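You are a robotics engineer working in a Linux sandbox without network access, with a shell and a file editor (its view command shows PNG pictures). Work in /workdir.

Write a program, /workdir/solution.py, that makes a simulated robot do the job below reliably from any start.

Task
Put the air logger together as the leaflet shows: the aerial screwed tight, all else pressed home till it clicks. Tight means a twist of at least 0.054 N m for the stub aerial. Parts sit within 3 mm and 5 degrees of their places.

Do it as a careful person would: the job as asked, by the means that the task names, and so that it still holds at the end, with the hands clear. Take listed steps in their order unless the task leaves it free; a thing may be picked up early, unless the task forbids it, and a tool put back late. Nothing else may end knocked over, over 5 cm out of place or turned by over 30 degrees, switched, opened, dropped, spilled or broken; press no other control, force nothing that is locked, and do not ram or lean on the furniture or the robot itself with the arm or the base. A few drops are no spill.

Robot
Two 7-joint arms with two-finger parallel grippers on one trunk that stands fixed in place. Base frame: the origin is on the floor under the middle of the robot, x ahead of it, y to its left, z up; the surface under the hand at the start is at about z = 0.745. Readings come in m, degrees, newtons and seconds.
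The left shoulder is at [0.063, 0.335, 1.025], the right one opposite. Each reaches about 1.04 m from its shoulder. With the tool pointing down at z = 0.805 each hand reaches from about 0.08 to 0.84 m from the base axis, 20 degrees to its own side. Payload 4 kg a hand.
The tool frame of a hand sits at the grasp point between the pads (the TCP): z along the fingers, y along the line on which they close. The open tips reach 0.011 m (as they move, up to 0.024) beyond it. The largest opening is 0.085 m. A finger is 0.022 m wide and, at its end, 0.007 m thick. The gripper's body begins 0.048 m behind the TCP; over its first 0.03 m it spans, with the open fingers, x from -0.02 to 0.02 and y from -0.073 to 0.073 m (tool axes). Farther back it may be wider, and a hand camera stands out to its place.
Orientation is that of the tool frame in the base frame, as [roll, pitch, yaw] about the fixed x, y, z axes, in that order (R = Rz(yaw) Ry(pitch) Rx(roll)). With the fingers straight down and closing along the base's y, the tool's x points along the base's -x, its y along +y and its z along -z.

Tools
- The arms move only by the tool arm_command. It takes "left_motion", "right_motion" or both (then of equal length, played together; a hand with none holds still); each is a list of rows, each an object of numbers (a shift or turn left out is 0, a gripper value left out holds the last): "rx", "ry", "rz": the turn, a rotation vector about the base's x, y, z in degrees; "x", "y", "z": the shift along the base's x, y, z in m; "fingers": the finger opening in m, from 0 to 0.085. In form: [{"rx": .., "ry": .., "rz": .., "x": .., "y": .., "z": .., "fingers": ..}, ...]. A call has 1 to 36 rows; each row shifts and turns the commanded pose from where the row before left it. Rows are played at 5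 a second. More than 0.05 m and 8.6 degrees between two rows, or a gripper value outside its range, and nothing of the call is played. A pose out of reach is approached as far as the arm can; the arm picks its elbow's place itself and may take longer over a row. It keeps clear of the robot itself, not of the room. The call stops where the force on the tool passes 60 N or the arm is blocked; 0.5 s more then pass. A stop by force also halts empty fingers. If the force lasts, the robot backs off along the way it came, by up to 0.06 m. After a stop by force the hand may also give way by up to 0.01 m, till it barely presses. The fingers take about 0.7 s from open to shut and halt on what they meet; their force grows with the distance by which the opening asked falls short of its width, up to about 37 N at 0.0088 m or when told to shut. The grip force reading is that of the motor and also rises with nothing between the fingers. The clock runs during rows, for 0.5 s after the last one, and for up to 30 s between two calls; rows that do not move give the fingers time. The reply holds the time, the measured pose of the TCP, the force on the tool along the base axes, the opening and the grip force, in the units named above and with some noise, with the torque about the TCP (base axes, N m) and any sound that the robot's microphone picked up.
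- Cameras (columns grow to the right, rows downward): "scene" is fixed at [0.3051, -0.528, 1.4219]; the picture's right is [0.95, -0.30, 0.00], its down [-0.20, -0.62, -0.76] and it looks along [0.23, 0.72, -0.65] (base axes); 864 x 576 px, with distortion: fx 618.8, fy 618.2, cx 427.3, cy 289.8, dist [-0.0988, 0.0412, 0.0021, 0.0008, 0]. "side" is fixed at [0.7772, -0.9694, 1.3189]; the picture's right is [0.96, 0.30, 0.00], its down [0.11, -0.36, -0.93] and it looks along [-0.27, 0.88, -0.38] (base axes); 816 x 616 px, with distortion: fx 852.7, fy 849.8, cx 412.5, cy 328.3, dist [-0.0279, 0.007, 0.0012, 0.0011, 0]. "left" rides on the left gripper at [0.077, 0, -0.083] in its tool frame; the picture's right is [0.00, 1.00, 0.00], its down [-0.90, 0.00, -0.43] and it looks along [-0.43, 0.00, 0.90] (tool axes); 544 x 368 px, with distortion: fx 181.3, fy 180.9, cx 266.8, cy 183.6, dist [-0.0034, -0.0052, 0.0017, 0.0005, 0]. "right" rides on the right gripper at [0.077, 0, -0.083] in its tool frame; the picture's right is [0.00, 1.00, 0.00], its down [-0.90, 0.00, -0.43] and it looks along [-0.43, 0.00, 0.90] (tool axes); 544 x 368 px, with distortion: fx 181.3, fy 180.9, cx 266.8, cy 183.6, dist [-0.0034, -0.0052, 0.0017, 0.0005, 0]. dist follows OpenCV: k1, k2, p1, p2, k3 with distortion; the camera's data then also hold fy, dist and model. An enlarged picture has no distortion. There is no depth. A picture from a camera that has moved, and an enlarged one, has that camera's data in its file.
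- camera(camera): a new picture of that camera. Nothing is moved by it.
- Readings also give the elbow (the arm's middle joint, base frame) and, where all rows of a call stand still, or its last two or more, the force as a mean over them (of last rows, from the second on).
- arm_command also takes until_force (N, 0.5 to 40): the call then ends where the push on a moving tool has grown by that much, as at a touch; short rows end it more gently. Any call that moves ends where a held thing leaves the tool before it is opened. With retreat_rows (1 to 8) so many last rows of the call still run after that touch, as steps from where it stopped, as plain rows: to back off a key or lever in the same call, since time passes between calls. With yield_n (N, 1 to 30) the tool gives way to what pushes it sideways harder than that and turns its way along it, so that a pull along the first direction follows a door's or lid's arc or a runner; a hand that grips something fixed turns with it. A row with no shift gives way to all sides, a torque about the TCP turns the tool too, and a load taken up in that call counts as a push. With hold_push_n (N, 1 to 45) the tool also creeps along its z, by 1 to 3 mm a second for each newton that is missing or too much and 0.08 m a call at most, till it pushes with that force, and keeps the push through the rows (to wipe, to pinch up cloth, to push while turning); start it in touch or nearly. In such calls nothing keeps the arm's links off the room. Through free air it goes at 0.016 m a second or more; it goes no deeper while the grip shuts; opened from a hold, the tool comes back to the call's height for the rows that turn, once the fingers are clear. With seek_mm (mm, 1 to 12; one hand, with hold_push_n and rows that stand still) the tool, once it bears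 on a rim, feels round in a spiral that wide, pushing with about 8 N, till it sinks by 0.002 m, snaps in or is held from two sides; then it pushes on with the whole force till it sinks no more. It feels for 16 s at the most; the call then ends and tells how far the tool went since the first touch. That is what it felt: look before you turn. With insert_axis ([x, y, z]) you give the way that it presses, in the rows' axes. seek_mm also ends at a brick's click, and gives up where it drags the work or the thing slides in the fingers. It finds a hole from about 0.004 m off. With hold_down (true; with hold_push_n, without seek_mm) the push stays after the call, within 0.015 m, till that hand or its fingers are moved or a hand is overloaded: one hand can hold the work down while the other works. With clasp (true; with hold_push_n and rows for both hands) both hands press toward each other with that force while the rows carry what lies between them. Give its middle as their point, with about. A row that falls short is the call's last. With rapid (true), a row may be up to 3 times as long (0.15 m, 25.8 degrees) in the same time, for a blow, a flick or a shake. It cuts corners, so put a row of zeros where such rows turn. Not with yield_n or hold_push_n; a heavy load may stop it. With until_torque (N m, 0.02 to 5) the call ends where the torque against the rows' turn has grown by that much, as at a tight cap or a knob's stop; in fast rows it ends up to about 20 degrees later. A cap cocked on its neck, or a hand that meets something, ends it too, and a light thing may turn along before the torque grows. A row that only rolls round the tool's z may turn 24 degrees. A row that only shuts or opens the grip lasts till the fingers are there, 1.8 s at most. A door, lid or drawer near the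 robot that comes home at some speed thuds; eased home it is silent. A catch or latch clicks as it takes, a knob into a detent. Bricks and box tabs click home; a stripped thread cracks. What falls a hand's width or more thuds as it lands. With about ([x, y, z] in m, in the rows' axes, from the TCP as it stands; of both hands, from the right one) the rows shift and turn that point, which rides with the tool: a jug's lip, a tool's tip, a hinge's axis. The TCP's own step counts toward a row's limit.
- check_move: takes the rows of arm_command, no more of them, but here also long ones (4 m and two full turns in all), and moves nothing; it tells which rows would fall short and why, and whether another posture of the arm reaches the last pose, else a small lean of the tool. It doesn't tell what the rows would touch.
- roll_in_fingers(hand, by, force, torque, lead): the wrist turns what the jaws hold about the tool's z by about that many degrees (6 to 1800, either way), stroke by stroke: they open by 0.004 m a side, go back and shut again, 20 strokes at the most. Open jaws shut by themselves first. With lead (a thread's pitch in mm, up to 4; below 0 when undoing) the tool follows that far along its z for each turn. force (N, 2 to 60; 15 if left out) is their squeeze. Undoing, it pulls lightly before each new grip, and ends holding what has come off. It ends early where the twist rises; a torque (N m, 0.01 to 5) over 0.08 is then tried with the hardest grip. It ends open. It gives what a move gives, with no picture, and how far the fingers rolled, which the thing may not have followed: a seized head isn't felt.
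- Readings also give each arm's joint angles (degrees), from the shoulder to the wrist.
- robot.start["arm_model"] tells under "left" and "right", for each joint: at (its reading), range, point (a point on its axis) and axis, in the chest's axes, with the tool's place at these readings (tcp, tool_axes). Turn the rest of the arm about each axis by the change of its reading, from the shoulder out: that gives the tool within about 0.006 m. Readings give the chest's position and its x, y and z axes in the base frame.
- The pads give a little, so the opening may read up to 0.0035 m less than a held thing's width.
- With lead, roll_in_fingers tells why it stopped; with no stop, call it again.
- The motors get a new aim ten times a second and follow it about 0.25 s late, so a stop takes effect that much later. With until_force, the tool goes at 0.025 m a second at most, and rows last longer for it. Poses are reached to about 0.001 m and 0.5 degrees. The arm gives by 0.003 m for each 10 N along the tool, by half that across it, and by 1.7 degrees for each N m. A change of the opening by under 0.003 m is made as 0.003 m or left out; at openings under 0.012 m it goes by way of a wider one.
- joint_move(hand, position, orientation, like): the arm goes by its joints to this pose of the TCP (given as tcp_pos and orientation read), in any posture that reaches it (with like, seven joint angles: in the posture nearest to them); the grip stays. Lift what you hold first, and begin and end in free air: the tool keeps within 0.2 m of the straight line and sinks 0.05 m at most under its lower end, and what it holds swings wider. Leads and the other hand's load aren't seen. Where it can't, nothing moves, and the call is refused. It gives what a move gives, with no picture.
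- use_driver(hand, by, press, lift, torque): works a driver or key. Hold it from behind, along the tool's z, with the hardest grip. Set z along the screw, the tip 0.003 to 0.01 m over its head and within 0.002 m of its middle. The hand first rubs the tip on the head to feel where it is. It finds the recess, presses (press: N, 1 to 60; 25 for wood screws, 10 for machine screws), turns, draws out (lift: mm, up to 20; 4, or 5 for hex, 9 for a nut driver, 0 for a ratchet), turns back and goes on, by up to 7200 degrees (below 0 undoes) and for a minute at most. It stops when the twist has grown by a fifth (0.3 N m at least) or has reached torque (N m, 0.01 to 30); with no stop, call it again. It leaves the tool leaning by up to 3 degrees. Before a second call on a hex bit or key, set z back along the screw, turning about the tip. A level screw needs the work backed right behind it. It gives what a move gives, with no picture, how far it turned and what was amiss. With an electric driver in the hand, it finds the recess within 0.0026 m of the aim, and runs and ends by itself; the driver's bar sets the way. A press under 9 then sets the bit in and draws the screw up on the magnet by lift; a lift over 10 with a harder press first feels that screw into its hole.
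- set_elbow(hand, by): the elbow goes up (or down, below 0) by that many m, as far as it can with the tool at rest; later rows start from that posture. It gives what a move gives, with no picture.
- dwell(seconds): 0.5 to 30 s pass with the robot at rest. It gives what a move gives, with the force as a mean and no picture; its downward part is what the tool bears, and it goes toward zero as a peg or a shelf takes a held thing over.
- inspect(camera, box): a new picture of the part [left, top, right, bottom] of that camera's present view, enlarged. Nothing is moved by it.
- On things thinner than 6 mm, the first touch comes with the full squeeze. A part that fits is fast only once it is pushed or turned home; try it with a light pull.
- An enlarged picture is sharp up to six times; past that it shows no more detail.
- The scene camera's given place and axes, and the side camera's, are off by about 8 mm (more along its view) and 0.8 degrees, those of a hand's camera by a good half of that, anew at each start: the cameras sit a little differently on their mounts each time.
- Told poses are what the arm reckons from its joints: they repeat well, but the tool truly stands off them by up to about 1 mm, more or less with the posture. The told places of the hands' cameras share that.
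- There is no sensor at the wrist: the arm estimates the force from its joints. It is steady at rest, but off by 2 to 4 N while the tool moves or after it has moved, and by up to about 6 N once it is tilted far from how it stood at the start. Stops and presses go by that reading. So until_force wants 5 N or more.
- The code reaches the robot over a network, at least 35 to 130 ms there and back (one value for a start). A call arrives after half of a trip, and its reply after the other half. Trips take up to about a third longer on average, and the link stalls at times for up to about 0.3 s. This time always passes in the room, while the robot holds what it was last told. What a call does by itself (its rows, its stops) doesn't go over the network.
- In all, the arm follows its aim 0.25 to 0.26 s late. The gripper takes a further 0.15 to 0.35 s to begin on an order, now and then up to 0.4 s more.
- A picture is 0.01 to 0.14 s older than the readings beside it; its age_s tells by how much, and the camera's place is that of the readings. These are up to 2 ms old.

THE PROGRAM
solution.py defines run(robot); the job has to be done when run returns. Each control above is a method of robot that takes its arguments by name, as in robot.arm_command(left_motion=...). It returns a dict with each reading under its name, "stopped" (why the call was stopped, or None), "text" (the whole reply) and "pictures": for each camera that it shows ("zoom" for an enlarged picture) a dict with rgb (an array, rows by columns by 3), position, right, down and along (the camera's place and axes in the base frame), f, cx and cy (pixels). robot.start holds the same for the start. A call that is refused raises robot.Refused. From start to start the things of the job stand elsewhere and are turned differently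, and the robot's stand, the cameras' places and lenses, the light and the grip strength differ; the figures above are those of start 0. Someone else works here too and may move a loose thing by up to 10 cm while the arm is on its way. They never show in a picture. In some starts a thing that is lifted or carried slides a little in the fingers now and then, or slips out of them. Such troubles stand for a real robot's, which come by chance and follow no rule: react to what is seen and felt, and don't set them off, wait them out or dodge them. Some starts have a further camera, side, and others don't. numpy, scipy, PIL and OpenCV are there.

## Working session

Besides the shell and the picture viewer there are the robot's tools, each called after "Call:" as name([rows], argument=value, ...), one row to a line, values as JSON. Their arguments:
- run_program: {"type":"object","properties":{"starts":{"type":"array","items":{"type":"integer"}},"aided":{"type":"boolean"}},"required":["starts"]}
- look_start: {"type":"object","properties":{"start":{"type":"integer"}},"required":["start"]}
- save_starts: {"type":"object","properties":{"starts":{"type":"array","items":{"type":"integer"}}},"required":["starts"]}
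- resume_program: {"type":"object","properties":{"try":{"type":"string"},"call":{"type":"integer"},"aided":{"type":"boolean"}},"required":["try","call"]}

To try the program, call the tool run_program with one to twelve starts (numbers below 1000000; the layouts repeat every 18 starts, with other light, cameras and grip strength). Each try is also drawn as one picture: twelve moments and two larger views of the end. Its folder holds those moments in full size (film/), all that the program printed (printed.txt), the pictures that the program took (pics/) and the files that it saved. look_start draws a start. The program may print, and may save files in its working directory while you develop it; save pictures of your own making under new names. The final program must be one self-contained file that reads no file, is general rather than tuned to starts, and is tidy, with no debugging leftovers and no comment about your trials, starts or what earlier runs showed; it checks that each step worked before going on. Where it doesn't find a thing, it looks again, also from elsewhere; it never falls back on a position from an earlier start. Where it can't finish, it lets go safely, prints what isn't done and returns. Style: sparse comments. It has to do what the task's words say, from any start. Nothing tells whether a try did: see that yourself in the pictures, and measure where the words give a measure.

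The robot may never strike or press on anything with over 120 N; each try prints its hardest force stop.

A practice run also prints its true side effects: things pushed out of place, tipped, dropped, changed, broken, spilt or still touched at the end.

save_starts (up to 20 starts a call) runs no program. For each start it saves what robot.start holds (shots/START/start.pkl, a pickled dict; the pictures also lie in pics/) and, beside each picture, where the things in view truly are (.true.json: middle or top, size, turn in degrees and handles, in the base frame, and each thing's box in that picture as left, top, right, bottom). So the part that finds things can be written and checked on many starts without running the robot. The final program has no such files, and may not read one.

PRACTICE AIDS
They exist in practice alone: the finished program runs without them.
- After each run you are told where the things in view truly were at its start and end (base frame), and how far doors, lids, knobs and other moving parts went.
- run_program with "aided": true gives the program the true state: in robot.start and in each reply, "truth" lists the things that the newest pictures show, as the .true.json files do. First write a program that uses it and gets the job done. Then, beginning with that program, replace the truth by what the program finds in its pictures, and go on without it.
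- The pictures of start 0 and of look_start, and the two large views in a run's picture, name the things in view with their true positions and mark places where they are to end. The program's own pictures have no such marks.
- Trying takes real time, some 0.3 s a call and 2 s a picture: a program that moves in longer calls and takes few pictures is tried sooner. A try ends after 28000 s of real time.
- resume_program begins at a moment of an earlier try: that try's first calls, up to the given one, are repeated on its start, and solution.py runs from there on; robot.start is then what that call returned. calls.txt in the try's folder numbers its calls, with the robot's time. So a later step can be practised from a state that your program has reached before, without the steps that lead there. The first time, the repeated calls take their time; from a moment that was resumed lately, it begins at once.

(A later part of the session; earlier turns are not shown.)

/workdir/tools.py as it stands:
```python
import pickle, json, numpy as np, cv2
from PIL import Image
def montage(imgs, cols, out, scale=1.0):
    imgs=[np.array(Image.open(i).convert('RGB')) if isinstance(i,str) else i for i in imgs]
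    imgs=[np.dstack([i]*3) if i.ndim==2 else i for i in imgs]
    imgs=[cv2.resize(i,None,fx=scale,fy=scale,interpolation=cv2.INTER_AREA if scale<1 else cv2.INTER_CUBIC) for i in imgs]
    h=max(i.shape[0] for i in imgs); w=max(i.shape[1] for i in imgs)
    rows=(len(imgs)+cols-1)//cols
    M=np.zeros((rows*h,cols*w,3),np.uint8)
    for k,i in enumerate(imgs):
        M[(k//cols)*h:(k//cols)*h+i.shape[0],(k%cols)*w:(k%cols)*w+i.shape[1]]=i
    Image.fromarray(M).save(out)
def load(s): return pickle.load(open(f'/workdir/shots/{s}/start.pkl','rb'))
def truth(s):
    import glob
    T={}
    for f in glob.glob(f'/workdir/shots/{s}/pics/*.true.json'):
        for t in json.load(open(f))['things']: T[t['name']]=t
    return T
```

```bash
cd /workdir; cut -c1-500 runs/003_start0/printed.txt; ls runs/003_start0 runs/003_start0/pics; python3 -c "
from tools import *
L=pickle.load(open('runs/003_start0/log.pkl','rb'))
montage([l['pic']['rgb'] for l in L],3,'pics/m.png',1.1)
print([(l['pic']['f'],l['pic']['rgb'].shape) for l in L])
"
```

```text
<class 'list'> [{'name': 'logger base', 'centre': [0.548, 0.219, 0.768], 'size': [0.18, 0.058, 0.046], 'yaw': -149.0, 'tilt': 0, 'foot_top_z': [0.745, 0.791]}, {'name': 'battery pack', 'centre': [0.348, 0.227, 0.753], 'size': [0.026, 0.042, 0.017], 'yaw': -1.0, 'tilt': 0, 'foot_top_z': [0.745, 0.762]}, {'name': 'd
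1.9324064254760742 clock: 2.3
left_tcp_pos: [0.5309, 0.3342, 1.007]
left_orientation: [-180.0, 0.0, -179.9]
left_force: [0.2, 0.2, -0.1]
left_torque: [-0.09, -0.04, 0.04]
left_opening: 0.0853
left_finger_force: 0.0
left_joint angles: [29.7, 28.6, 48.3, 84.6, -21.5, 76.4, -160.0]
left_elbow: [0.242, 0.2349, 1.3921]
right_tcp_pos: [0.35, -0.3, 1.0501]
right_orientation: [179.8, 0.0, -180.0]
right_force: [0.1, 0.7, 1.1]
right_torque: [0.02, 0.07, 0.05]
right_opening: 0.0853
right_finger_force: 0.0
right_joint angles: [15.4, -1.8, 9.6, 107.6, 0.2, 74.1, 174.2]
right_elbow: [0.0499, -0.3392, 1.4451]
right joints allow a turn about the tool's z of: [350.0, 0.0]
chest position: [0.0001, -0.0, 1.0248]
chest axes: [[1.0, -0.0001, 0.0], [0.0001, 1.0, 0.0], [0.0, 0.0, 1.0]] dict_keys(['stopped', 'text', 'clock', 'left_tcp_pos', 'left_orientation', 'left_force', 'left_torque', 'left_opening', 'left_finger_force', 'left_joint angles', 'left_elbow', 'right_tcp_pos', 'right_orientation', 'right_force', 'right_torque', 'right_opening', 'right_finger_force', 'right_joint angles', 'right_elbow', "right joints allow a turn about the tool's z of", 'chest position', 'chest axes', 'truth', 'pictures']) []
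logger base 1.1052167415618896 [np.float64(0.558), np.float64(0.219), 0.88] [0.5582, 0.2196, 0.8807] [179.9, 0.0, -179.9] [37.5, 41.1, 42.7, 88.6, -30.2, 62.3, -167.7] [0.2861, 0.1649, 1.3389] [0.9, 0.5, 1.4] 5.6
1.460270881652832
battery pack 1.108039379119873 [np.float64(0.358), np.float64(0.227), 0.8] [0.3586, 0.2272, 0.8002] [-179.8, -0.1, -179.9] [57.0, 36.0, 53.8, 131.1, -51.5, 37.7, -144.4] [0.2042, 0.123, 1.3621] [-0.7, 0.7, 1.3] 9.9
0.8189582824707031
dust sensor 1.0025427341461182 [np.float64(0.495), np.float64(0.378), 0.8] [0.4948, 0.3775, 0.7997] [179.8, -0.1, 180.0] [27.5, 46.4, 52.9, 108.3, -47.8, 50.8, -130.2] [0.3369, 0.1949, 1.311] [-1.1, 0.4, 0.7] 14.7
0.7841248512268066
display module 2.0868616104125977 [np.float64(0.384), np.float64(0.337), 0.8] [0.3843, 0.3371, 0.8004] [-179.6, -0.3, -179.9] [35.6, 36.3, 52.6, 129.2, -49.9, 38.5, -126.2] [0.271, 0.1889, 1.361] [-1.2, 0.7, -1.0] 18.6
0.7367346286773682
gas sensor 2.2239654064178467 [np.float64(0.6970000000000001), np.float64(0.233), 0.8] [0.697, 0.2328, 0.8012] [-179.9, -0.3, -179.9] [27.8, 65.8, 52.2, 57.1, -48.1, 76.0, -164.7] [0.4049, 0.1571, 1.1931] [-0.7, 0.4, -0.7] 23.9
0.690537691116333
logger cover 1.8717069625854492 [np.float64(0.483), np.float64(0.002), 0.88] [0.4826, 0.0004, 0.8802] [-180.0, -0.1, 179.9] [74.2, 61.2, 80.6, 83.2, -60.2, 85.2, -174.7] [0.1708, -0.0251, 1.2219] [-0.5, 1.6, 1.3] 30.1
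0.6949894428253174
menu knob 1.8620283603668213 [np.float64(0.359), np.float64(-0.064), 0.8] [0.3592, -0.0641, 0.8002] [179.9, 0.2, -180.0] [93.1, 85.3, 102.2, 97.0, -83.7, 101.3, -175.0] [0.0499, -0.0899, 1.053] [0.8, 0.5, 0.5] 35.4
1.2684299945831299
inlet cap 0.7103776931762695 [np.float64(0.534), np.float64(-0.174), 0.8] [0.3699, -0.0688, 0.8961] [179.9, 0.1, 179.5] [88.1, 83.7, 117.8, 89.0, -83.3, 117.6, -175.4] [0.088, -0.0879, 1.0651] [-1.2, 0.6, 1.1] 38.1
0.7140860557556152
stub aerial 1.3931522369384766 [np.float64(0.687), np.float64(0.012), 0.88] [0.533, -0.0262, 0.8978] [-180.0, 0.0, 179.0] [65.7, 81.0, 112.5, 67.5, -90.0, 114.1, -175.5] [0.2438, -0.044, 1.0847] [-1.4, 0.1, -0.5] 41.5
0.5964698791503906
left hand would fall short: row 1 (row 1: joint 7 at its end (1 is at the shoulder); short by 0.001 m and 180.0 degrees; another posture of the arm reaches the last pose)
{'stopped': None, 'text': 'every row is in reach', 'every row is in reach': '', 'truth': [{'name': 'logger base', 'centre': [0.548, 0.219, 0.768], 'size': [0.18, 0.058, 0.046], 'yaw': -149.0, 'tilt': 0, 'foot_top_z': [0.745, 0.791]}, {'name': 'battery pack', 'centre': [0.348, 0.227, 0.753], 'size': [0.026, 0.042, 0.017], 'yaw': -1.0, 'tilt': 0, 'foot_top_z': [0.745, 0.762]}, {'name': 'dust sensor', 'centre': [0.485, 0.378, 0.753], 'size': [0.036, 0.036, 0.016], 'yaw': -11.0, 'tilt': 0, 'foot_top
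{'stopped': None, 'text': 'left hand would fall short: row 1 (row 1: joint 7 at its end (1 is at the shoulder); short by 0.298 m and 0.0 degrees; no clear posture reaches the last pose from here)', 'left hand would fall short': 'row 1 (row 1: joint 7 at its end (1 is at the shoulder); short by 0.298 m and 0.0 degrees; no clear posture reaches the last pose from here)', 'truth': [{'name': 'logger base', 'centre': [0.548, 0.219, 0.768], 'size': [0.18, 0.058, 0.046], 'yaw': -149.0, 'tilt': 0, 'foot
runs/003_start0:
calls.txt
film
film.png
log.pkl
pics
printed.txt
solution.py

runs/003_start0/pics:
000_left.json
000_left.png
000_right.json
000_right.png
000_scene.json
000_scene.png
000_side.json
000_side.png
006_zoom.json
006_zoom.png
010_zoom.json
010_zoom.png
015_zoom.json
015_zoom.png
020_zoom.json
020_zoom.png
025_zoom.json
025_zoom.png
030_zoom.json
030_zoom.png
035_zoom.json
035_zoom.png
039_zoom.json
039_zoom.png
044_zoom.json
044_zoom.png
[(374.3, (371, 544, 3)), (1070.5, (371, 544, 3)), (1070.5, (371, 544, 3)), (1082.4, (371, 544, 3)), (1082.2, (371, 544, 3)), (389.5, (371, 544, 3)), (1070.5, (371, 544, 3)), (1067.3, (371, 544, 3)), (1071.5, (371, 544, 3))]
```

View /workdir/pics/m.png

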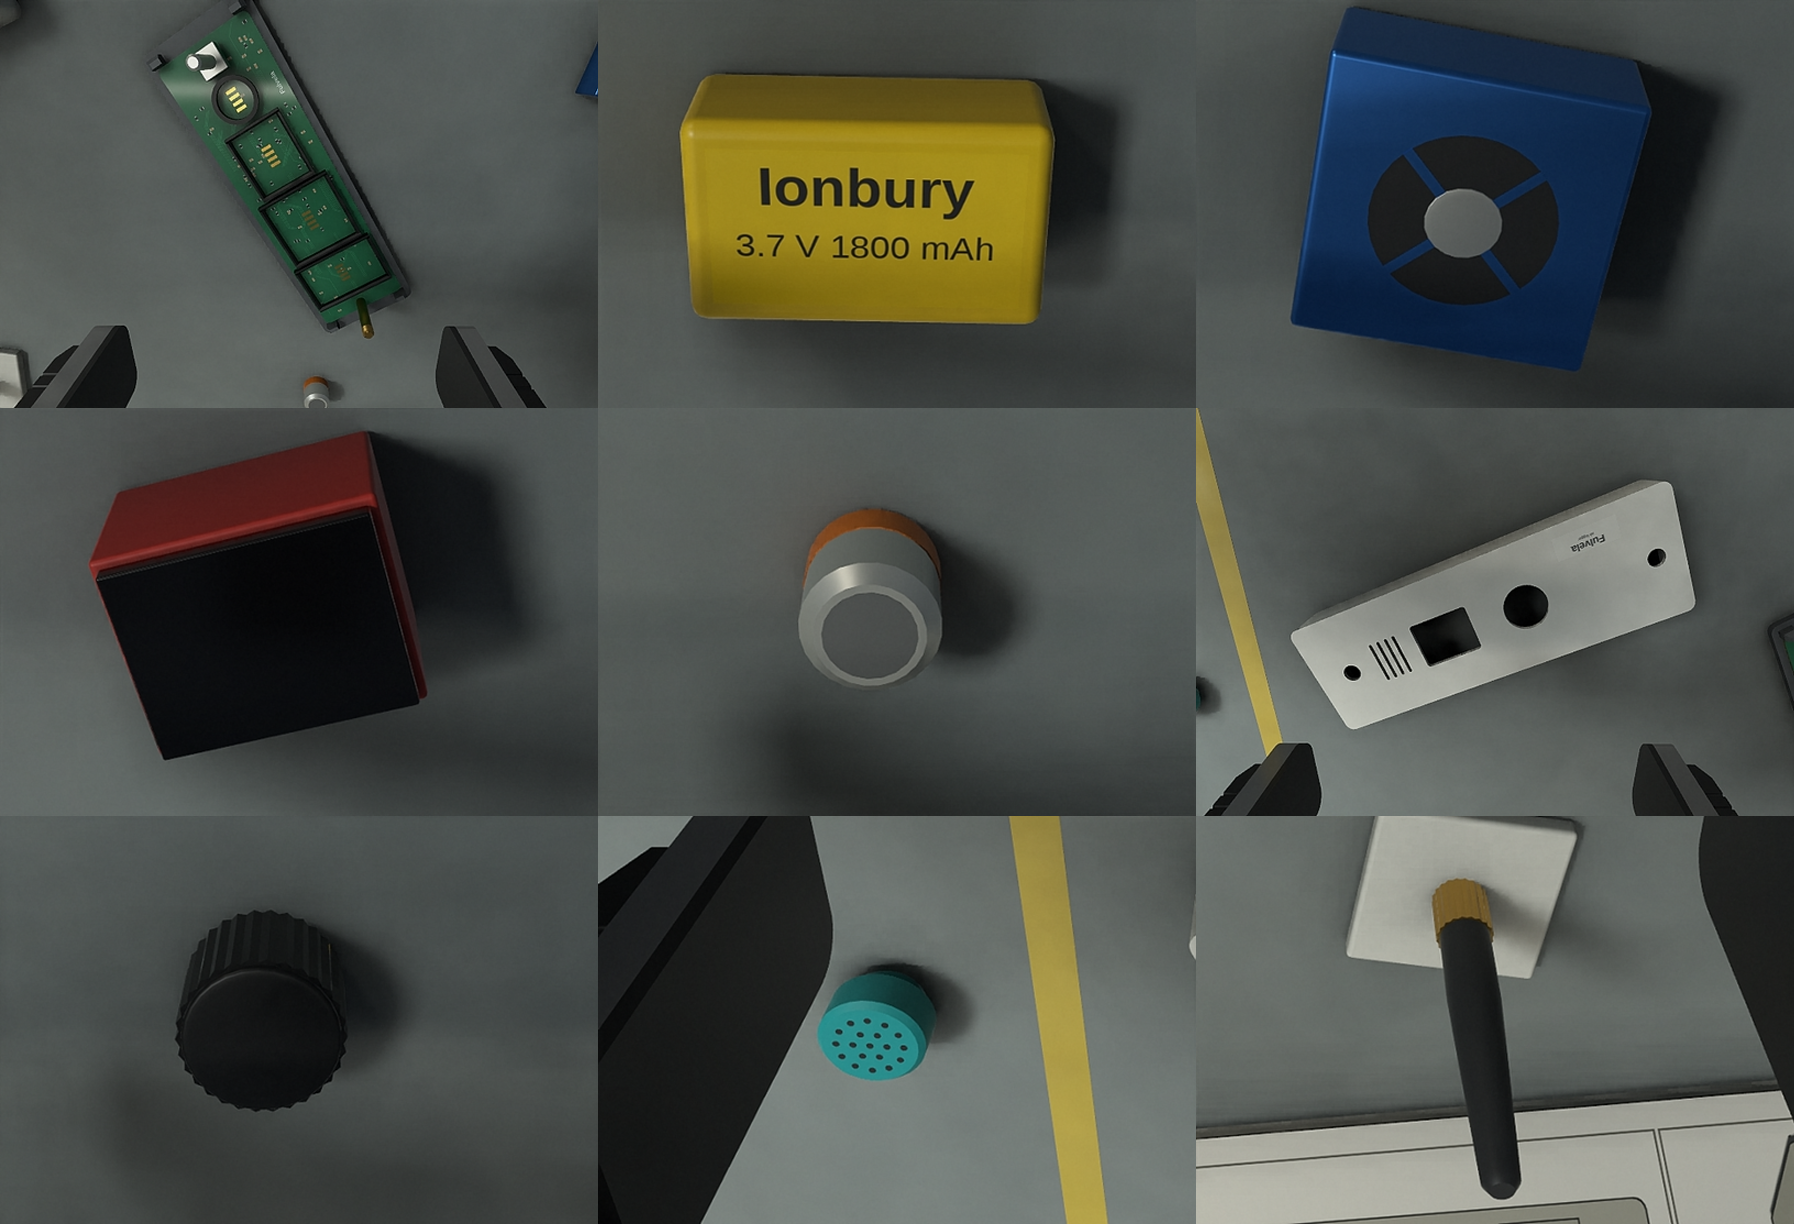

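```bash
cd /workdir; cat >> tools.py <<'E'
def project(p,X):
    R=np.array([p['right'],p['down'],p['along']]); q=(np.asarray(X)-p['position'])@R.T
    x,y=q[...,0]/q[...,2],q[...,1]/q[...,2]
    if 'dist' in p:
        k1,k2,p1,p2,k3=p['dist']; r2=x*x+y*y; s=1+k1*r2+k2*r2*r2+k3*r2**3
        x,y=x*s+2*p1*x*y+p2*(r2+2*x*x),y*s+p1*(r2+2*y*y)+2*p2*x*y
    return np.stack([p['cx']+p['f']*x,p['cy']+p.get('fy',p['f'])*y],-1),q[...,2]
def ortho(p,xr,yr,res,z=0.745):
    xs=np.arange(xr[1],xr[0],-res); ys=np.arange(yr[1],yr[0],-res)
    X=np.stack(list(np.meshgrid(xs,ys,indexing='ij'))+[np.full((len(xs),len(ys)),z)],-1)
    uv,d=project(p,X); uv[d<0.02]=-10
    return cv2.remap(p['rgb'],uv[...,0].astype(np.float32),uv[...,1].astype(np.float32),cv2.INTER_LINEAR)
E
python3 -c "
from tools import *
ims=[]
for s in range(18):
    p=load(s)['pictures']['left']
    im=ortho(p,(0.1,0.9),(-0.3,0.8),0.0025).copy()
    for y in np.arange(-0.3,0.8,0.1):
        u=int(round((0.8-y)/0.0025)); im[::4,min(u,im.shape[1]-1)]=(255,0,0) if abs(y-0.5)<0.01 else (255,255,0)
    for x in np.arange(0.2,0.9,0.1):
        v=int(round((0.9-x)/0.0025)); im[v,::4]=(255,0,0) if abs(x-0.5)<0.01 else (255,255,0)
    cv2.putText(im,str(s),(5,20),0,0.7,(0,255,0),2)
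    ims.append(im)
montage(ims,4,'pics/m.png')
"
```

```text
(no output)
```

View /workdir/pics/m.png

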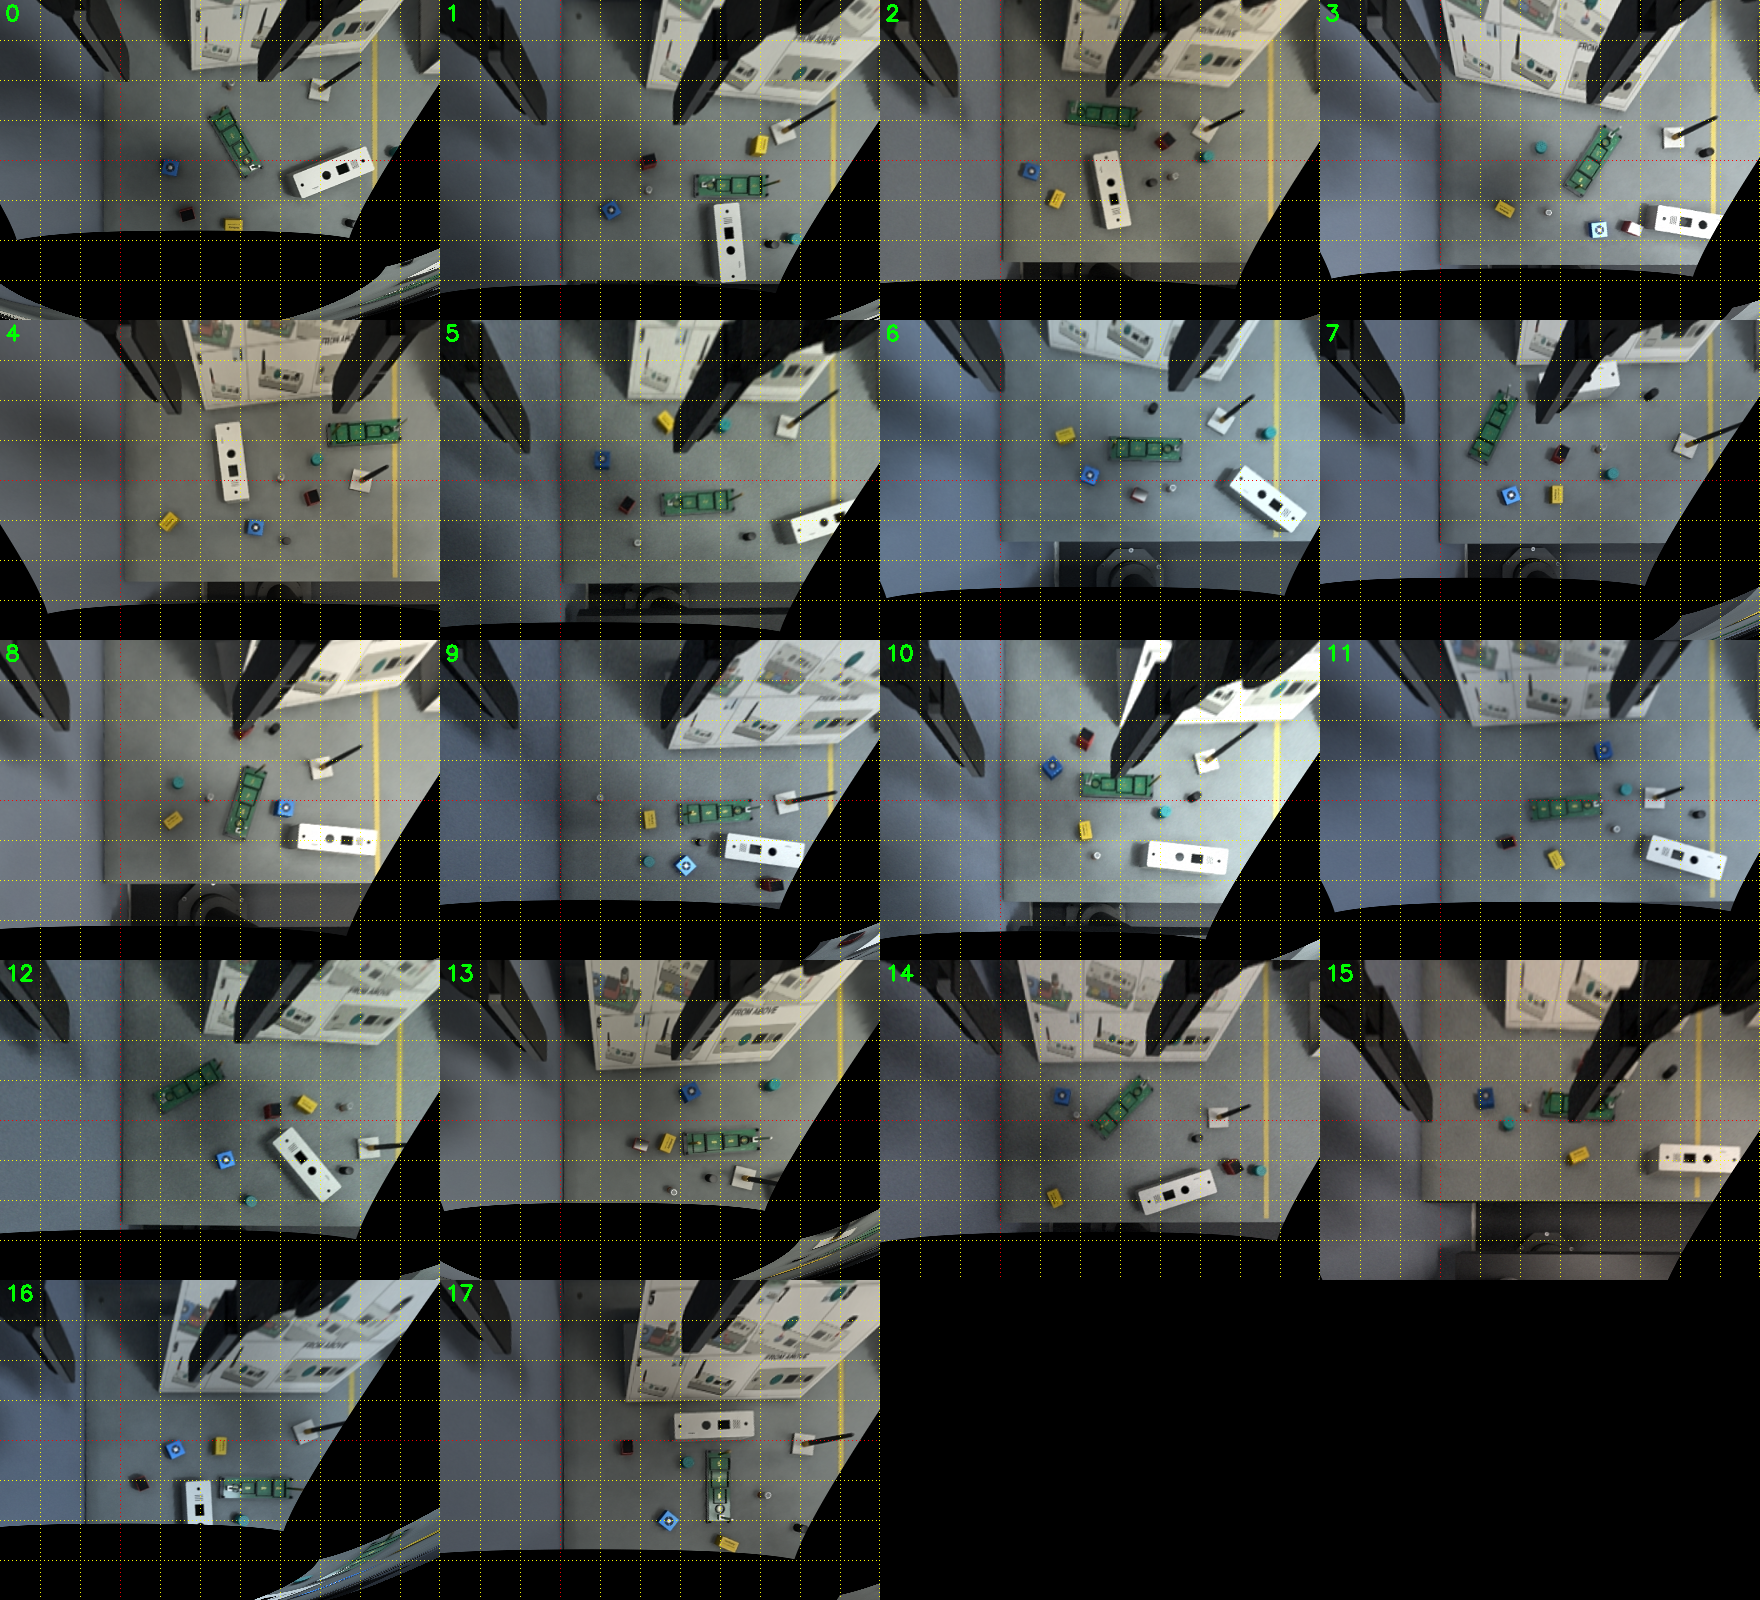

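```bash
cd /workdir; cat > exp/lib1.py <<'E'
import numpy as np, pickle, time, math
from scipy.spatial.transform import Rotation as Rot
np.set_printoptions(precision=4,suppress=True,linewidth=200)
def rot(v): return Rot.from_rotvec(v,degrees=True).as_matrix()
def down(yaw,lean=0):
    """yaw: direction in which the camera stands out"""
    return rot([0,0,yaw])@rot([0,lean,0])@np.diag([1.,-1,-1])
def wrap(a): return (a+180)%360-180
class Kin:
    def __init__(s,start,h):
        m=start['arm_model'][h]; C=np.array(start['chest axes']).T; c=np.array(start['chest position'])
        s.at=np.array(m['at']); s.range=np.array(m['range'])
        s.point=np.array(m['point'])@C.T+c; s.axis=np.array(m['axis'])@C.T; s.axis/=np.linalg.norm(s.axis,axis=1)[:,None]
        s.tcp=C@m['tcp']+c; s.R=Rot.from_matrix(C@np.array(m['tool_axes']).T).as_matrix()
    def fk(s,q):
        R=np.eye(3); t=np.zeros(3); P=[];A=[]
        for p,a,d in zip(s.point,s.axis,np.array(q)-s.at):
            P.append(R@p+t); A.append(R@a); r=rot(a*d); t=t+R@(p-r@p); R=R@r
        return R@s.tcp+t,R@s.R,np.array(P),np.array(A)
    def ik(s,p,R,q=None,twist=0):
        if q is None:
            d=np.array(p)-s.point[1]; head=math.degrees(math.atan2(d[1],d[0]))
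            q=np.array([-head*(-s.axis[0][2]),35,twist,90,0,55,0.])
            q[0]=-head if s.axis[0][2]<0 else head
            _,R0,_,A=s.fk(q); q[6]=wrap(Rot.from_matrix(R@R0.T).as_rotvec(degrees=True)@A[6])
        q=np.array(q,float)
        for i in range(60):
            p0,R0,P,A=s.fk(q); e=np.r_[p-p0,0.3*Rot.from_matrix(R@R0.T).as_rotvec(),0.1*math.radians(twist-q[2])]
            if np.linalg.norm(e)<1e-4: break
            J=np.vstack([np.cross(A,p0-P).T,0.3*A.T,0.1*np.eye(7)[2]])
            q+=np.clip(np.degrees(np.linalg.solve(J.T@J+1e-5*np.eye(7),J.T@e)),-15,15)
        q[6]=wrap(q[6])
        return q,np.linalg.norm(e)
class Bot:
    def __init__(s,robot):
        s.r=robot; s.last=dict(robot.start); s.log=[]; s.T={}
        s.note(robot.start)
        if 'arm_model' in robot.start: s.kin={h:Kin(robot.start,h) for h in ('left','right')}
    def note(s,r):
        for k,v in r.items():
            if k!='pictures': s.last[k]=v
        for x in r.get('truth') or []: s.T[x['name']]=x
        return r
    def pose(s,h):
        return np.array(s.last[h+'_tcp_pos']),Rot.from_euler('xyz',s.last[h+'_orientation'],degrees=True).as_matrix()
    def q(s,h): return np.array(s.last[h+'_joint angles'])
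    def cmd(s,h,rows,**k):
        r=s.note(s.r.arm_command(**{h+'_motion':rows},**k)); return r
    def jmove(s,h,p,R):
        q,e=s.kin[h].ik(np.array(p),R)
        r=s.note(s.r.joint_move(hand=h,position=list(map(float,p)),orientation=list(map(float,Rot.from_matrix(R).as_euler('xyz',degrees=True))),like=list(map(float,q))))
        print('jmove',q.round(1),round(e,4),'->',s.q(h),r['clock'])
        return r
    def move(s,h,p,R=None,f=None,step=0.04,turn=8,pad=0,**k):
        p0,R0=s.pose(h)
        if R is None: R=R0
        d=np.array(p)-p0
        rv=Rot.from_matrix(R@R0.T).as_rotvec(degrees=True)
        Rs=None
        if np.linalg.norm(rv)>20:
            q,_=s.kin[h].ik(np.array(p),R); q0,_=s.kin[h].ik(p0,R0,s.q(h))
            q0[6]+=360*round((s.q(h)[6]-q0[6])/360)
            n=40; Rs=[s.kin[h].fk(q0+(q-q0)*i/n)[1] for i in range(n+1)]
            tot=sum(np.linalg.norm(Rot.from_matrix(b@a.T).as_rotvec(degrees=True)) for a,b in zip(Rs,Rs[1:]))
            n=max(math.ceil(np.linalg.norm(d)/step),math.ceil(tot/(turn-1)))
            Rs=[R0]+[s.kin[h].fk(q0+(q-q0)*i/n)[1] for i in range(1,n)]+[R]
            rows=[dict(zip(['x','y','z','rx','ry','rz'],map(float,np.r_[d/n,Rot.from_matrix(b@a.T).as_rotvec(degrees=True)]))) for a,b in zip(Rs,Rs[1:])]
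        else:
            n=max(1,math.ceil(np.linalg.norm(d)/step),math.ceil(np.linalg.norm(rv)/turn))
            rows=[dict(zip(['x','y','z','rx','ry','rz'],map(float,np.r_[d,rv]/n))) for i in range(n)]
        if f is not None: rows[0]['fingers']=f
        rows+=[{}]*pad
        while rows:
            r=s.cmd(h,rows[:36],**k); rows=rows[36:]
            if r['stopped']: print('STOP',r['stopped']); break
        return r
    def cam(s,h):
        p,R=s.pose(h)
        return p+R@[0.077,0,-0.083],R@np.array([[0,1,0],[-0.903,0,-0.43],[-0.43,0,0.903]]).T
    def zoom(s,h,X,half,tag=''):
        c,Rc=s.cam(h); q=Rc.T@(np.array(X)-c)
        u=266.8+181.3*q[0]/q[2]; v=183.6+181.3*q[1]/q[2]; a=min(183,max(31,181.3*half/q[2])); b=a*544/368
        u=np.clip(u,b,544-b); v=np.clip(v,a,368-a)
        box=[int(u-b),int(v-a),int(u+b),int(v+a)]
        r=s.note(s.r.inspect(camera=h,box=box))
        s.log.append(dict(tag=tag,hand=h,pic=r['pictures']['zoom'],read={k:v for k,v in s.last.items() if k.startswith(h)},truth=dict(s.T),box=box))
        return r
    def save(s): pickle.dump(s.log,open('log.pkl','wb'))
E
cat exp/lib1.py > solution.py; cat >> solution.py <<'E'
def run(robot):
    b=Bot(robot); h='left'
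    b.jmove('right',[0.35,-0.35,1.05],down(0))
    b.jmove(h,[0.45,0.25,1.0],down(0))
    for n in ['logger base','logger cover','battery pack','dust sensor','display module','gas sensor','menu knob','inlet cap','stub aerial']:
        c=np.array(b.T[n]['centre']); yw=b.T[n]['yaw']; u=rot([0,0,yw])[:,0]
        big=n.startswith('logger')
        z=0.83 if big else 0.87 if n=='stub aerial' else 0.80
        p,R=b.pose(h)
        b.move(h,[p[0],p[1],max(p[2],0.9)])
        b.move(h,[c[0],c[1],0.9])
        head=math.degrees(math.atan2(c[1]-0.335,c[0]-0.063))
        views=[(-150,0),(-90,0),(-30,0),(30,0),(90,0),(150,0)] if big else [(-135,0),(-45,0),(45,0),(135,0)]
        if n in('logger base','battery pack','menu knob'): views+=[(head+150-head,25),(-150,25)]
        for yaw,lean in views:
            R=down(head+yaw,lean)
            tgt=np.array([c[0],c[1],0.76 if n!='stub aerial' else 0.79])
            p=tgt-R[:,2]*(z-tgt[2])-R[:,0]*0.01
            r=b.move(h,p,R,pad=2)
            p1,R1=b.pose(h)
            print(n,yaw,(p1-p)*1000,Rot.from_matrix(R1@R.T).as_rotvec(degrees=True),r['left_joint angles'],r['left_force'],r['clock'])
            if big:
                tgt[2]=0.752 if n=='logger base' else 0.77
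                b.zoom(h,tgt,0.09,n)
                for k in (-0.06,0,0.06): b.zoom(h,tgt+k*u,0.035,n)
            else: b.zoom(h,c,0.04 if n=='stub aerial' else 0.026,n)
        b.move(h,[c[0],c[1],0.9],down(head))
    b.save()
E
```

```text
(no output)
```

Call:
run_program(starts=[0], aided=true)

```text
start 0: the program crashed; ended at 39 s after 35 calls; force stops 0; side effects: none; picture: runs/004_start0/film.png
truly, at the start (base frame, m): logger base middle [0.548, 0.219, 0.768], turned -149.0 degrees; battery pack middle [0.348, 0.227, 0.753], turned -1.0 degrees; dust sensor middle [0.485, 0.378, 0.753], turned -11.0 degrees; display module middle [0.374, 0.337, 0.757], turned -75.0 degrees; gas sensor middle [0.687, 0.233, 0.754], turned -111.0 degrees; logger cover middle [0.473, 0.002, 0.759], turned -68.0 degrees; inlet cap middle [0.524, -0.174, 0.753], turned -155.0 degrees; menu knob middle [0.349, -0.064, 0.753], turned -173.0 degrees; stub aerial middle [0.677, 0.012, 0.79], turned 80.0 degrees; air logger leaflet middle [0.844, 0.129, 0.878], turned -84.0 degrees; aerial holder middle [0.677, 0.012, 0.752], turned -100.0 degrees
truly, at the end (base frame, m): logger base middle [0.548, 0.219, 0.768], turned -149.0 degrees; battery pack middle [0.348, 0.227, 0.753], turned -1.0 degrees; dust sensor middle [0.485, 0.378, 0.753], turned -11.0 degrees; display module middle [0.374, 0.337, 0.757], turned -75.0 degrees; gas sensor middle [0.687, 0.233, 0.754], turned -111.0 degrees; logger cover middle [0.473, 0.002, 0.759], turned -68.0 degrees; inlet cap middle [0.524, -0.174, 0.753], turned -155.0 degrees; menu knob middle [0.349, -0.064, 0.753], turned -173.0 degrees; stub aerial middle [0.677, 0.012, 0.79], turned 80.0 degrees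; aerial holder middle [0.677, 0.012, 0.752], turned -100.0 degrees; steel thumb nut middle [0.545, -0.408, 0.849], turned -90.0 degrees; air logger leaflet middle [0.844, 0.129, 0.878], turned -84.0 degrees; fan guard middle [0.545, -0.45, 0.839], turned -90.0 degrees; dust filter middle [0.545, -0.45, 0.831], turned -90.0 degrees; steel thumb nut middle [0.545, -0.492, 0.849], turned -90.0 degrees; fan shroud middle [0.545, -0.45, 0.822], turned -90.0 degrees
jmove [ -4.2  -1.6   0.  107.5   0.   74.1   4.2] 0.0001 -> [  9.1  -2.   12.7 107.8   0.5  74.1   3.7] 7.3
jmove [ 11.4  14.9   0.   97.9  -0.   67.2 -11.4] 0.0 -> [ 13.1  14.8   2.1  97.9  -0.6  67.2 -10.8] 15.5
logger base -150 [ 0.4142 -0.4483  0.5   ] [-0.1141  0.3834  0.051 ] [-11.0, 47.7, -40.3, 89.1, 34.7, 56.7, 123.6] [-0.3, 0.1, 1.2] 23.4
logger base -90 [-1.1261  0.2743 -0.5   ] [ 0.0508 -0.2178  0.0509] [-3.7, 42.2, -25.0, 92.4, 21.9, 50.1, 73.7] [0.4, 0.4, -0.4] 26.4
logger base -30 [1.2596 0.3227 0.7   ] [-0.0036  0.1414 -0.1489] [6.1, 39.2, -9.2, 93.8, 7.8, 47.7, 25.0] [0.0, 1.2, -0.3] 29.4
logger base 30 [-0.7142 -0.1517 -1.    ] [-0.    -0.    -0.049] [17.8, 38.5, 7.1, 94.9, -6.1, 46.9, -24.6] [-0.8, 0.3, -0.4] 32.4
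logger base 90 [0.4261 0.4257 0.3   ] [-0.144  -0.1711 -0.1488] [28.1, 40.5, 23.2, 93.5, -19.7, 49.9, -73.5] [-0.5, 1.6, -0.4] 35.4
logger base 150 [-0.2596  0.5773  0.7   ] [0.0645 0.2141 0.2512] [36.3, 44.7, 38.9, 91.6, -32.3, 55.7, -123.5] [-1.8, 0.1, 0.2] 38.5
Traceback (most recent call last):
  File "solution.py", line 107, in run
    r=b.move(h,p,R,pad=2)
  File "solution.py", line 74, in move
    r=s.cmd(h,rows[:36],**k); rows=rows[36:]
  File "solution.py", line 48, in cmd
    r=s.note(s.r.arm_command(**{h+'_motion':rows},**k)); return r
             ~~~~~~~~~~~~~~~^^^^^^^^^^^^^^^^^^^^^^^^^^
Refused: row 1 steps farther than a row can; nothing moved
```

```bash
cd /workdir; cat > exp/t1.py <<'E'
import sys; sys.path.insert(0,'/workdir'); sys.path.insert(0,'/workdir/exp')
from tools import *; from lib1 import *
k=Kin(load(0),'left')
Q=np.array([[-11.0, 47.7, -40.3, 89.1, 34.7, 56.7, 123.6],[-3.7, 42.2, -25.0, 92.4, 21.9, 50.1, 73.7],[6.1, 39.2, -9.2, 93.8, 7.8, 47.7, 25.0],[17.8, 38.5, 7.1, 94.9, -6.1, 46.9, -24.6],[28.1, 40.5, 23.2, 93.5, -19.7, 49.9, -73.5],[36.3, 44.7, 38.9, 91.6, -32.3, 55.7, -123.5]])
def follow(q,p1,R1,n=30):
    p0,R0,_,_=k.fk(q); rv=Rot.from_matrix(R1@R0.T).as_rotvec(degrees=True); q=q.copy()
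    for i in range(1,n+1):
        p=p0+(p1-p0)*i/n; R=rot(rv*i/n)@R0
        for _ in range(2):
            a,B,P,A=k.fk(q); e=np.r_[p-a,Rot.from_matrix(R@B.T).as_rotvec()]
            J=np.vstack([np.cross(A,a-P).T,A.T]); q+=np.degrees(np.linalg.pinv(J)@e)
    return q
for a,b in zip(Q,Q[1:]):
    p,R,P,_=k.fk(b); print(follow(a,p,R).round(1),b,p,P[3])
E
python3 exp/t1.py
```

```text
[ -3.7  42.2 -25.   92.4  21.9  50.1  73.7] [ -3.7  42.2 -25.   92.4  21.9  50.1  73.7] [0.5494 0.229  0.8296] [0.3396 0.3542 1.3383]
[ 6.1 39.2 -9.1 93.8  7.7 47.7 25. ] [ 6.1 39.2 -9.2 93.8  7.8 47.7 25. ] [0.5425 0.2268 0.8308] [0.3242 0.3073 1.3515]
[ 17.9  38.5   7.2  94.9  -6.2  46.9 -24.5] [ 17.8  38.5   7.1  94.9  -6.1  46.9 -24.6] [0.5382 0.2159 0.8291] [0.3116 0.255  1.3536]
[ 28.2  40.5  23.3  93.5 -19.8  49.9 -73.4] [ 28.1  40.5  23.2  93.5 -19.7  49.9 -73.5] [0.546  0.2102 0.8301] [0.3055 0.2057 1.3431]
[  36.4   44.7   39.    91.6  -32.4   55.7 -123.4] [  36.3   44.7   38.9   91.6  -32.3   55.7 -123.5] [0.5548 0.2128 0.8305] [0.3048 0.1587 1.321 ]
```

```bash
cd /workdir; python3 - <<'E'
s=open('exp/lib1.py').read()
a=s.index("    def move(s,h"); b=s.index("    def cam(s,h)")
s=s[:a]+'''    def follow(s,h,poses):
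        k=s.kin[h]; q=s.q(h).astype(float); worst=1e9
        for p,R in poses:
            for _ in range(2):
                a,B,P,A=k.fk(q); e=np.r_[p-a,Rot.from_matrix(R@B.T).as_rotvec()]
                J=np.vstack([np.cross(A,a-P).T,A.T]); q+=np.degrees(J.T@np.linalg.solve(J@J.T+1e-5*np.eye(6),e))
            worst=min(worst,(q-k.range[:,0]).min(),(k.range[:,1]-q).min())
        return worst,q
    def move(s,h,p,R=None,f=None,step=0.04,turn=8,pad=0,**k):
        p0,R0=s.pose(h)
        if R is None: R=R0
        d=np.array(p)-p0
        yaw=wrap(math.degrees(math.atan2(R[1,0],R[0,0])-math.atan2(R0[1,0],R0[0,0])))
        rest=Rot.from_matrix(R0.T@rot([0,0,-yaw])@R).as_rotvec(degrees=True)
        best=None
        for y in (yaw,yaw-360*np.sign(yaw)):
            n=max(1,math.ceil(np.linalg.norm(d)/step),math.ceil((abs(y)+np.linalg.norm(rest))/turn))
            poses=[(p0+d*i/n,rot([0,0,y*i/n])@R0@rot(rest*i/n)) for i in range(n+1)]
            m,q=s.follow(h,poses)
            if best is None or m>best[0]: best=(m,poses)
            if m>5: break
        poses=best[1]
        if best[0]<0: print('LIMIT',best[0])
        rows=[dict(zip(['x','y','z','rx','ry','rz'],map(float,np.r_[b[0]-a[0],Rot.from_matrix(b[1]@a[1].T).as_rotvec(degrees=True)]))) for a,b in zip(poses,poses[1:])]
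        if f is not None: rows[0]['fingers']=f
        rows+=[{}]*pad
        while rows:
            r=s.cmd(h,rows[:36],**k); rows=rows[36:]
            if r['stopped']: print('STOP',r['stopped']); break
        return r
'''+s[b:]
open('exp/lib1.py','w').write(s)
t=open('solution.py').read(); t=t[t.index('def run(robot)'):]
t=t.replace("b=Bot(robot); h='left'","b=Bot(robot); h='left'; t0=time.time()").replace("r['left_force'],r['clock'])","r['left_force'],r['clock'],round(time.time()-t0))")
t=t.replace("[(head+150-head,25),(-150,25)]","[(150,25),(-150,25)]")
open('solution.py','w').write(s+t)
E
```

```text
(no output)
```

Call:
run_program(starts=[0], aided=true)

```text
start 0: the program ran to its end; ended at 250 s after 164 calls; force stops 0; side effects: none; picture: runs/005_start0/film.png
truly, at the start (base frame, m): logger base middle [0.548, 0.219, 0.768], turned -149.0 degrees; battery pack middle [0.348, 0.227, 0.753], turned -1.0 degrees; dust sensor middle [0.485, 0.378, 0.753], turned -11.0 degrees; display module middle [0.374, 0.337, 0.757], turned -75.0 degrees; gas sensor middle [0.687, 0.233, 0.754], turned -111.0 degrees; logger cover middle [0.473, 0.002, 0.759], turned -68.0 degrees; inlet cap middle [0.524, -0.174, 0.753], turned -155.0 degrees; menu knob middle [0.349, -0.064, 0.753], turned -173.0 degrees; stub aerial middle [0.677, 0.012, 0.79], turned 80.0 degrees; air logger leaflet middle [0.844, 0.129, 0.878], turned -84.0 degrees; aerial holder middle [0.677, 0.012, 0.752], turned -100.0 degrees
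truly, at the end (base frame, m): logger base middle [0.548, 0.219, 0.768], turned -149.0 degrees; battery pack middle [0.348, 0.227, 0.753], turned -1.0 degrees; dust sensor middle [0.485, 0.378, 0.753], turned -11.0 degrees; display module middle [0.374, 0.337, 0.757], turned -75.0 degrees; gas sensor middle [0.687, 0.233, 0.754], turned -111.0 degrees; logger cover middle [0.473, 0.002, 0.759], turned -68.0 degrees; inlet cap middle [0.524, -0.174, 0.753], turned -155.0 degrees; menu knob middle [0.349, -0.064, 0.753], turned -173.0 degrees; stub aerial middle [0.677, 0.012, 0.79], turned 80.0 degrees; aerial holder middle [0.677, 0.012, 0.752], turned -100.0 degrees; air logger leaflet middle [0.844, 0.129, 0.878], turned -84.0 degrees; steel thumb nut middle [0.545, -0.408, 0.849], turned -90.0 degrees; fan guard middle [0.545, -0.45, 0.839], turned -90.0 degrees; dust filter middle [0.545, -0.45, 0.831], turned -90.0 degrees; steel thumb nut middle [0.545, -0.492, 0.849], turned -90.0 degrees; fan shroud middle [0.545, -0.45, 0.822], turned -90.0 degrees
6.7] [-0.9, 0.7, -0.5] 148.0 164
gas sensor -135 [-0.5192 -0.1377  1.    ] [-0.0944  0.3018  0.1833] [7.8, 58.5, -0.4, 56.8, 0.2, 65.1, 135.9] [-0.4, 1.4, 0.8] 159.9 173
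gas sensor -45 [ 0.0377 -0.2192 -0.2   ] [-0.1745  0.2441 -0.3164] [17.1, 57.4, 21.0, 62.0, -19.8, 64.1, 58.2] [0.3, -0.7, 0.4] 163.4 175
gas sensor 45 [ 0.0192  0.9377 -0.1   ] [-0.0584  0.0811  0.0836] [26.1, 60.4, 39.7, 62.9, -36.8, 68.3, -24.1] [0.5, 0.6, -0.2] 166.8 179
gas sensor 135 [ 0.5623 -0.5808 -0.1   ] [-0.0585  0.0811  0.1836] [29.7, 66.3, 54.7, 58.3, -50.3, 76.2, -110.0] [-0.9, 1.1, 0.8] 170.2 182
menu knob -135 [-0.1667 -0.5724 -1.3   ] [ 0.0492 -0.3124 -0.2324] [45.3, 42.8, -12.3, 94.7, 12.6, 43.6, 126.0] [-0.8, 0.2, -0.8] 183.6 192
menu knob -45 [-0.5276  0.0333  0.1   ] [0.2296 0.1651 0.1677] [60.0, 40.7, 11.3, 98.1, -10.8, 42.5, 55.8] [-1.3, -0.2, -1.3] 187.0 195
menu knob 45 [ 0.0667 -0.1276  0.4   ] [-0.0328 -0.1973 -0.1327] [76.4, 44.0, 34.9, 99.1, -32.6, 47.3, -16.9] [-0.6, 0.5, 0.3] 190.4 198
menu knob 135 [0.2276 0.1667 0.2   ] [-0.1973  0.0326 -0.0327] [86.7, 52.9, 56.2, 96.5, -50.6, 59.4, -93.6] [-1.2, 0.2, -0.6] 193.8 201
menu knob 150 [-0.0303  0.3962  0.9215] [-0.0089  0.0902  0.0251] [73.9, 42.5, 45.2, 121.0, -87.7, 45.0, -60.8] [-0.8, 1.3, 0.1] 195.8 204
menu knob -150 [-0.2569  0.0646 -0.9785] [-0.1248  0.3854  0.0413] [95.3, 42.6, 45.6, 121.3, -70.7, 14.6, -151.8] [0.9, 0.1, 0.9] 199.0 207
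inlet cap -135 [-1.4878 -0.7058 -0.2   ] [0.2137 0.2904 0.3324] [40.9, 69.3, -23.1, 35.9, 22.0, 77.7, 128.0] [-0.7, 1.2, 0.4] 212.7 218
inlet cap -45 [ 0.0058 -0.8878 -0.1   ] [-0.0155 -0.2996 -0.2671] [44.2, 64.6, -8.1, 43.9, 8.0, 71.7, 42.9] [-0.5, 0.8, -1.4] 216.1 222
inlet cap 45 [-0.7122  0.5058 -0.5   ] [ 0.     -0.     -0.0671] [50.6, 64.1, 8.3, 44.5, -7.9, 71.9, -41.5] [0.3, 0.8, 0.6] 219.5 226
inlet cap 135 [ 0.6942  0.1878 -0.6   ] [0.0049 0.0999 0.0329] [54.2, 67.8, 23.6, 37.8, -22.5, 77.2, -126.8] [-1.1, 0.6, 0.1] 223.0 231
stub aerial -135 [ 1.45    1.7341 -1.    ] [-0.    -0.     0.247] [24.4, 67.6, -10.6, 24.4, 9.7, 88.4, 133.7] [-0.2, 0.7, 0.0] 235.3 242
stub aerial -45 [-1.3341 -0.55    1.    ] [-0.0589  0.1911 -0.253 ] [27.4, 62.9, 3.3, 33.7, -3.1, 83.7, 47.5] [0.0, 0.7, -0.4] 238.7 245
stub aerial 45 [0.95   0.0659 0.    ] [0.2266 0.2805 0.2465] [31.7, 63.7, 16.3, 32.7, -14.5, 85.1, -40.5] [1.1, 0.3, -1.8] 242.2 248
stub aerial 135 [-0.1659 -0.85    0.1   ] [ 0.    -0.    -0.053] [32.9, 67.3, 27.0, 25.6, -24.8, 89.6, -128.8] [0.0, 0.2, 0.0] 245.6 251
```

```bash
cd /workdir; python3 -c "
from tools import *
L=pickle.load(open('runs/005_start0/log.pkl','rb'))
print(len(L))
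B=[l for l in L if l['tag']=='logger base']
montage([l['pic']['rgb'] for l in B[0:4]+B[8:12]+B[24:28]],4,'pics/m.png',0.9)
p=B[0]['pic']; print({k:v for k,v in p.items() if k!='rgb'}); print(B[0]['read'])
"
```

```text
88
{'position': array([0.4826, 0.1991, 0.9141]), 'right': array([-0.2869,  0.958 ,  0.001 ]), 'down': array([0.8661, 0.259 , 0.4277]), 'along': array([ 0.4095,  0.1236, -0.9039]), 'f': 355.3, 'cx': 272.9, 'cy': 202.5, 'age_s': 0.083}
{'left_tcp_pos': [0.5562, 0.2211, 0.8303], 'left_orientation': [180.0, -0.1, -163.4], 'left_force': [0.1, 0.3, 1.1], 'left_torque': [0.0, 0.02, -0.03], 'left_opening': 0.0853, 'left_finger_force': 0.1, 'left_joint angles': [-11.1, 47.4, -40.4, 89.8, 35.0, 56.1, 123.1], 'left_elbow': [0.3602, 0.3959, 1.3129], 'left_mean force': [-0.06, 0.19, 1.25], "left joints allow a turn about the tool's z of": [70.0, -360.0]}
```

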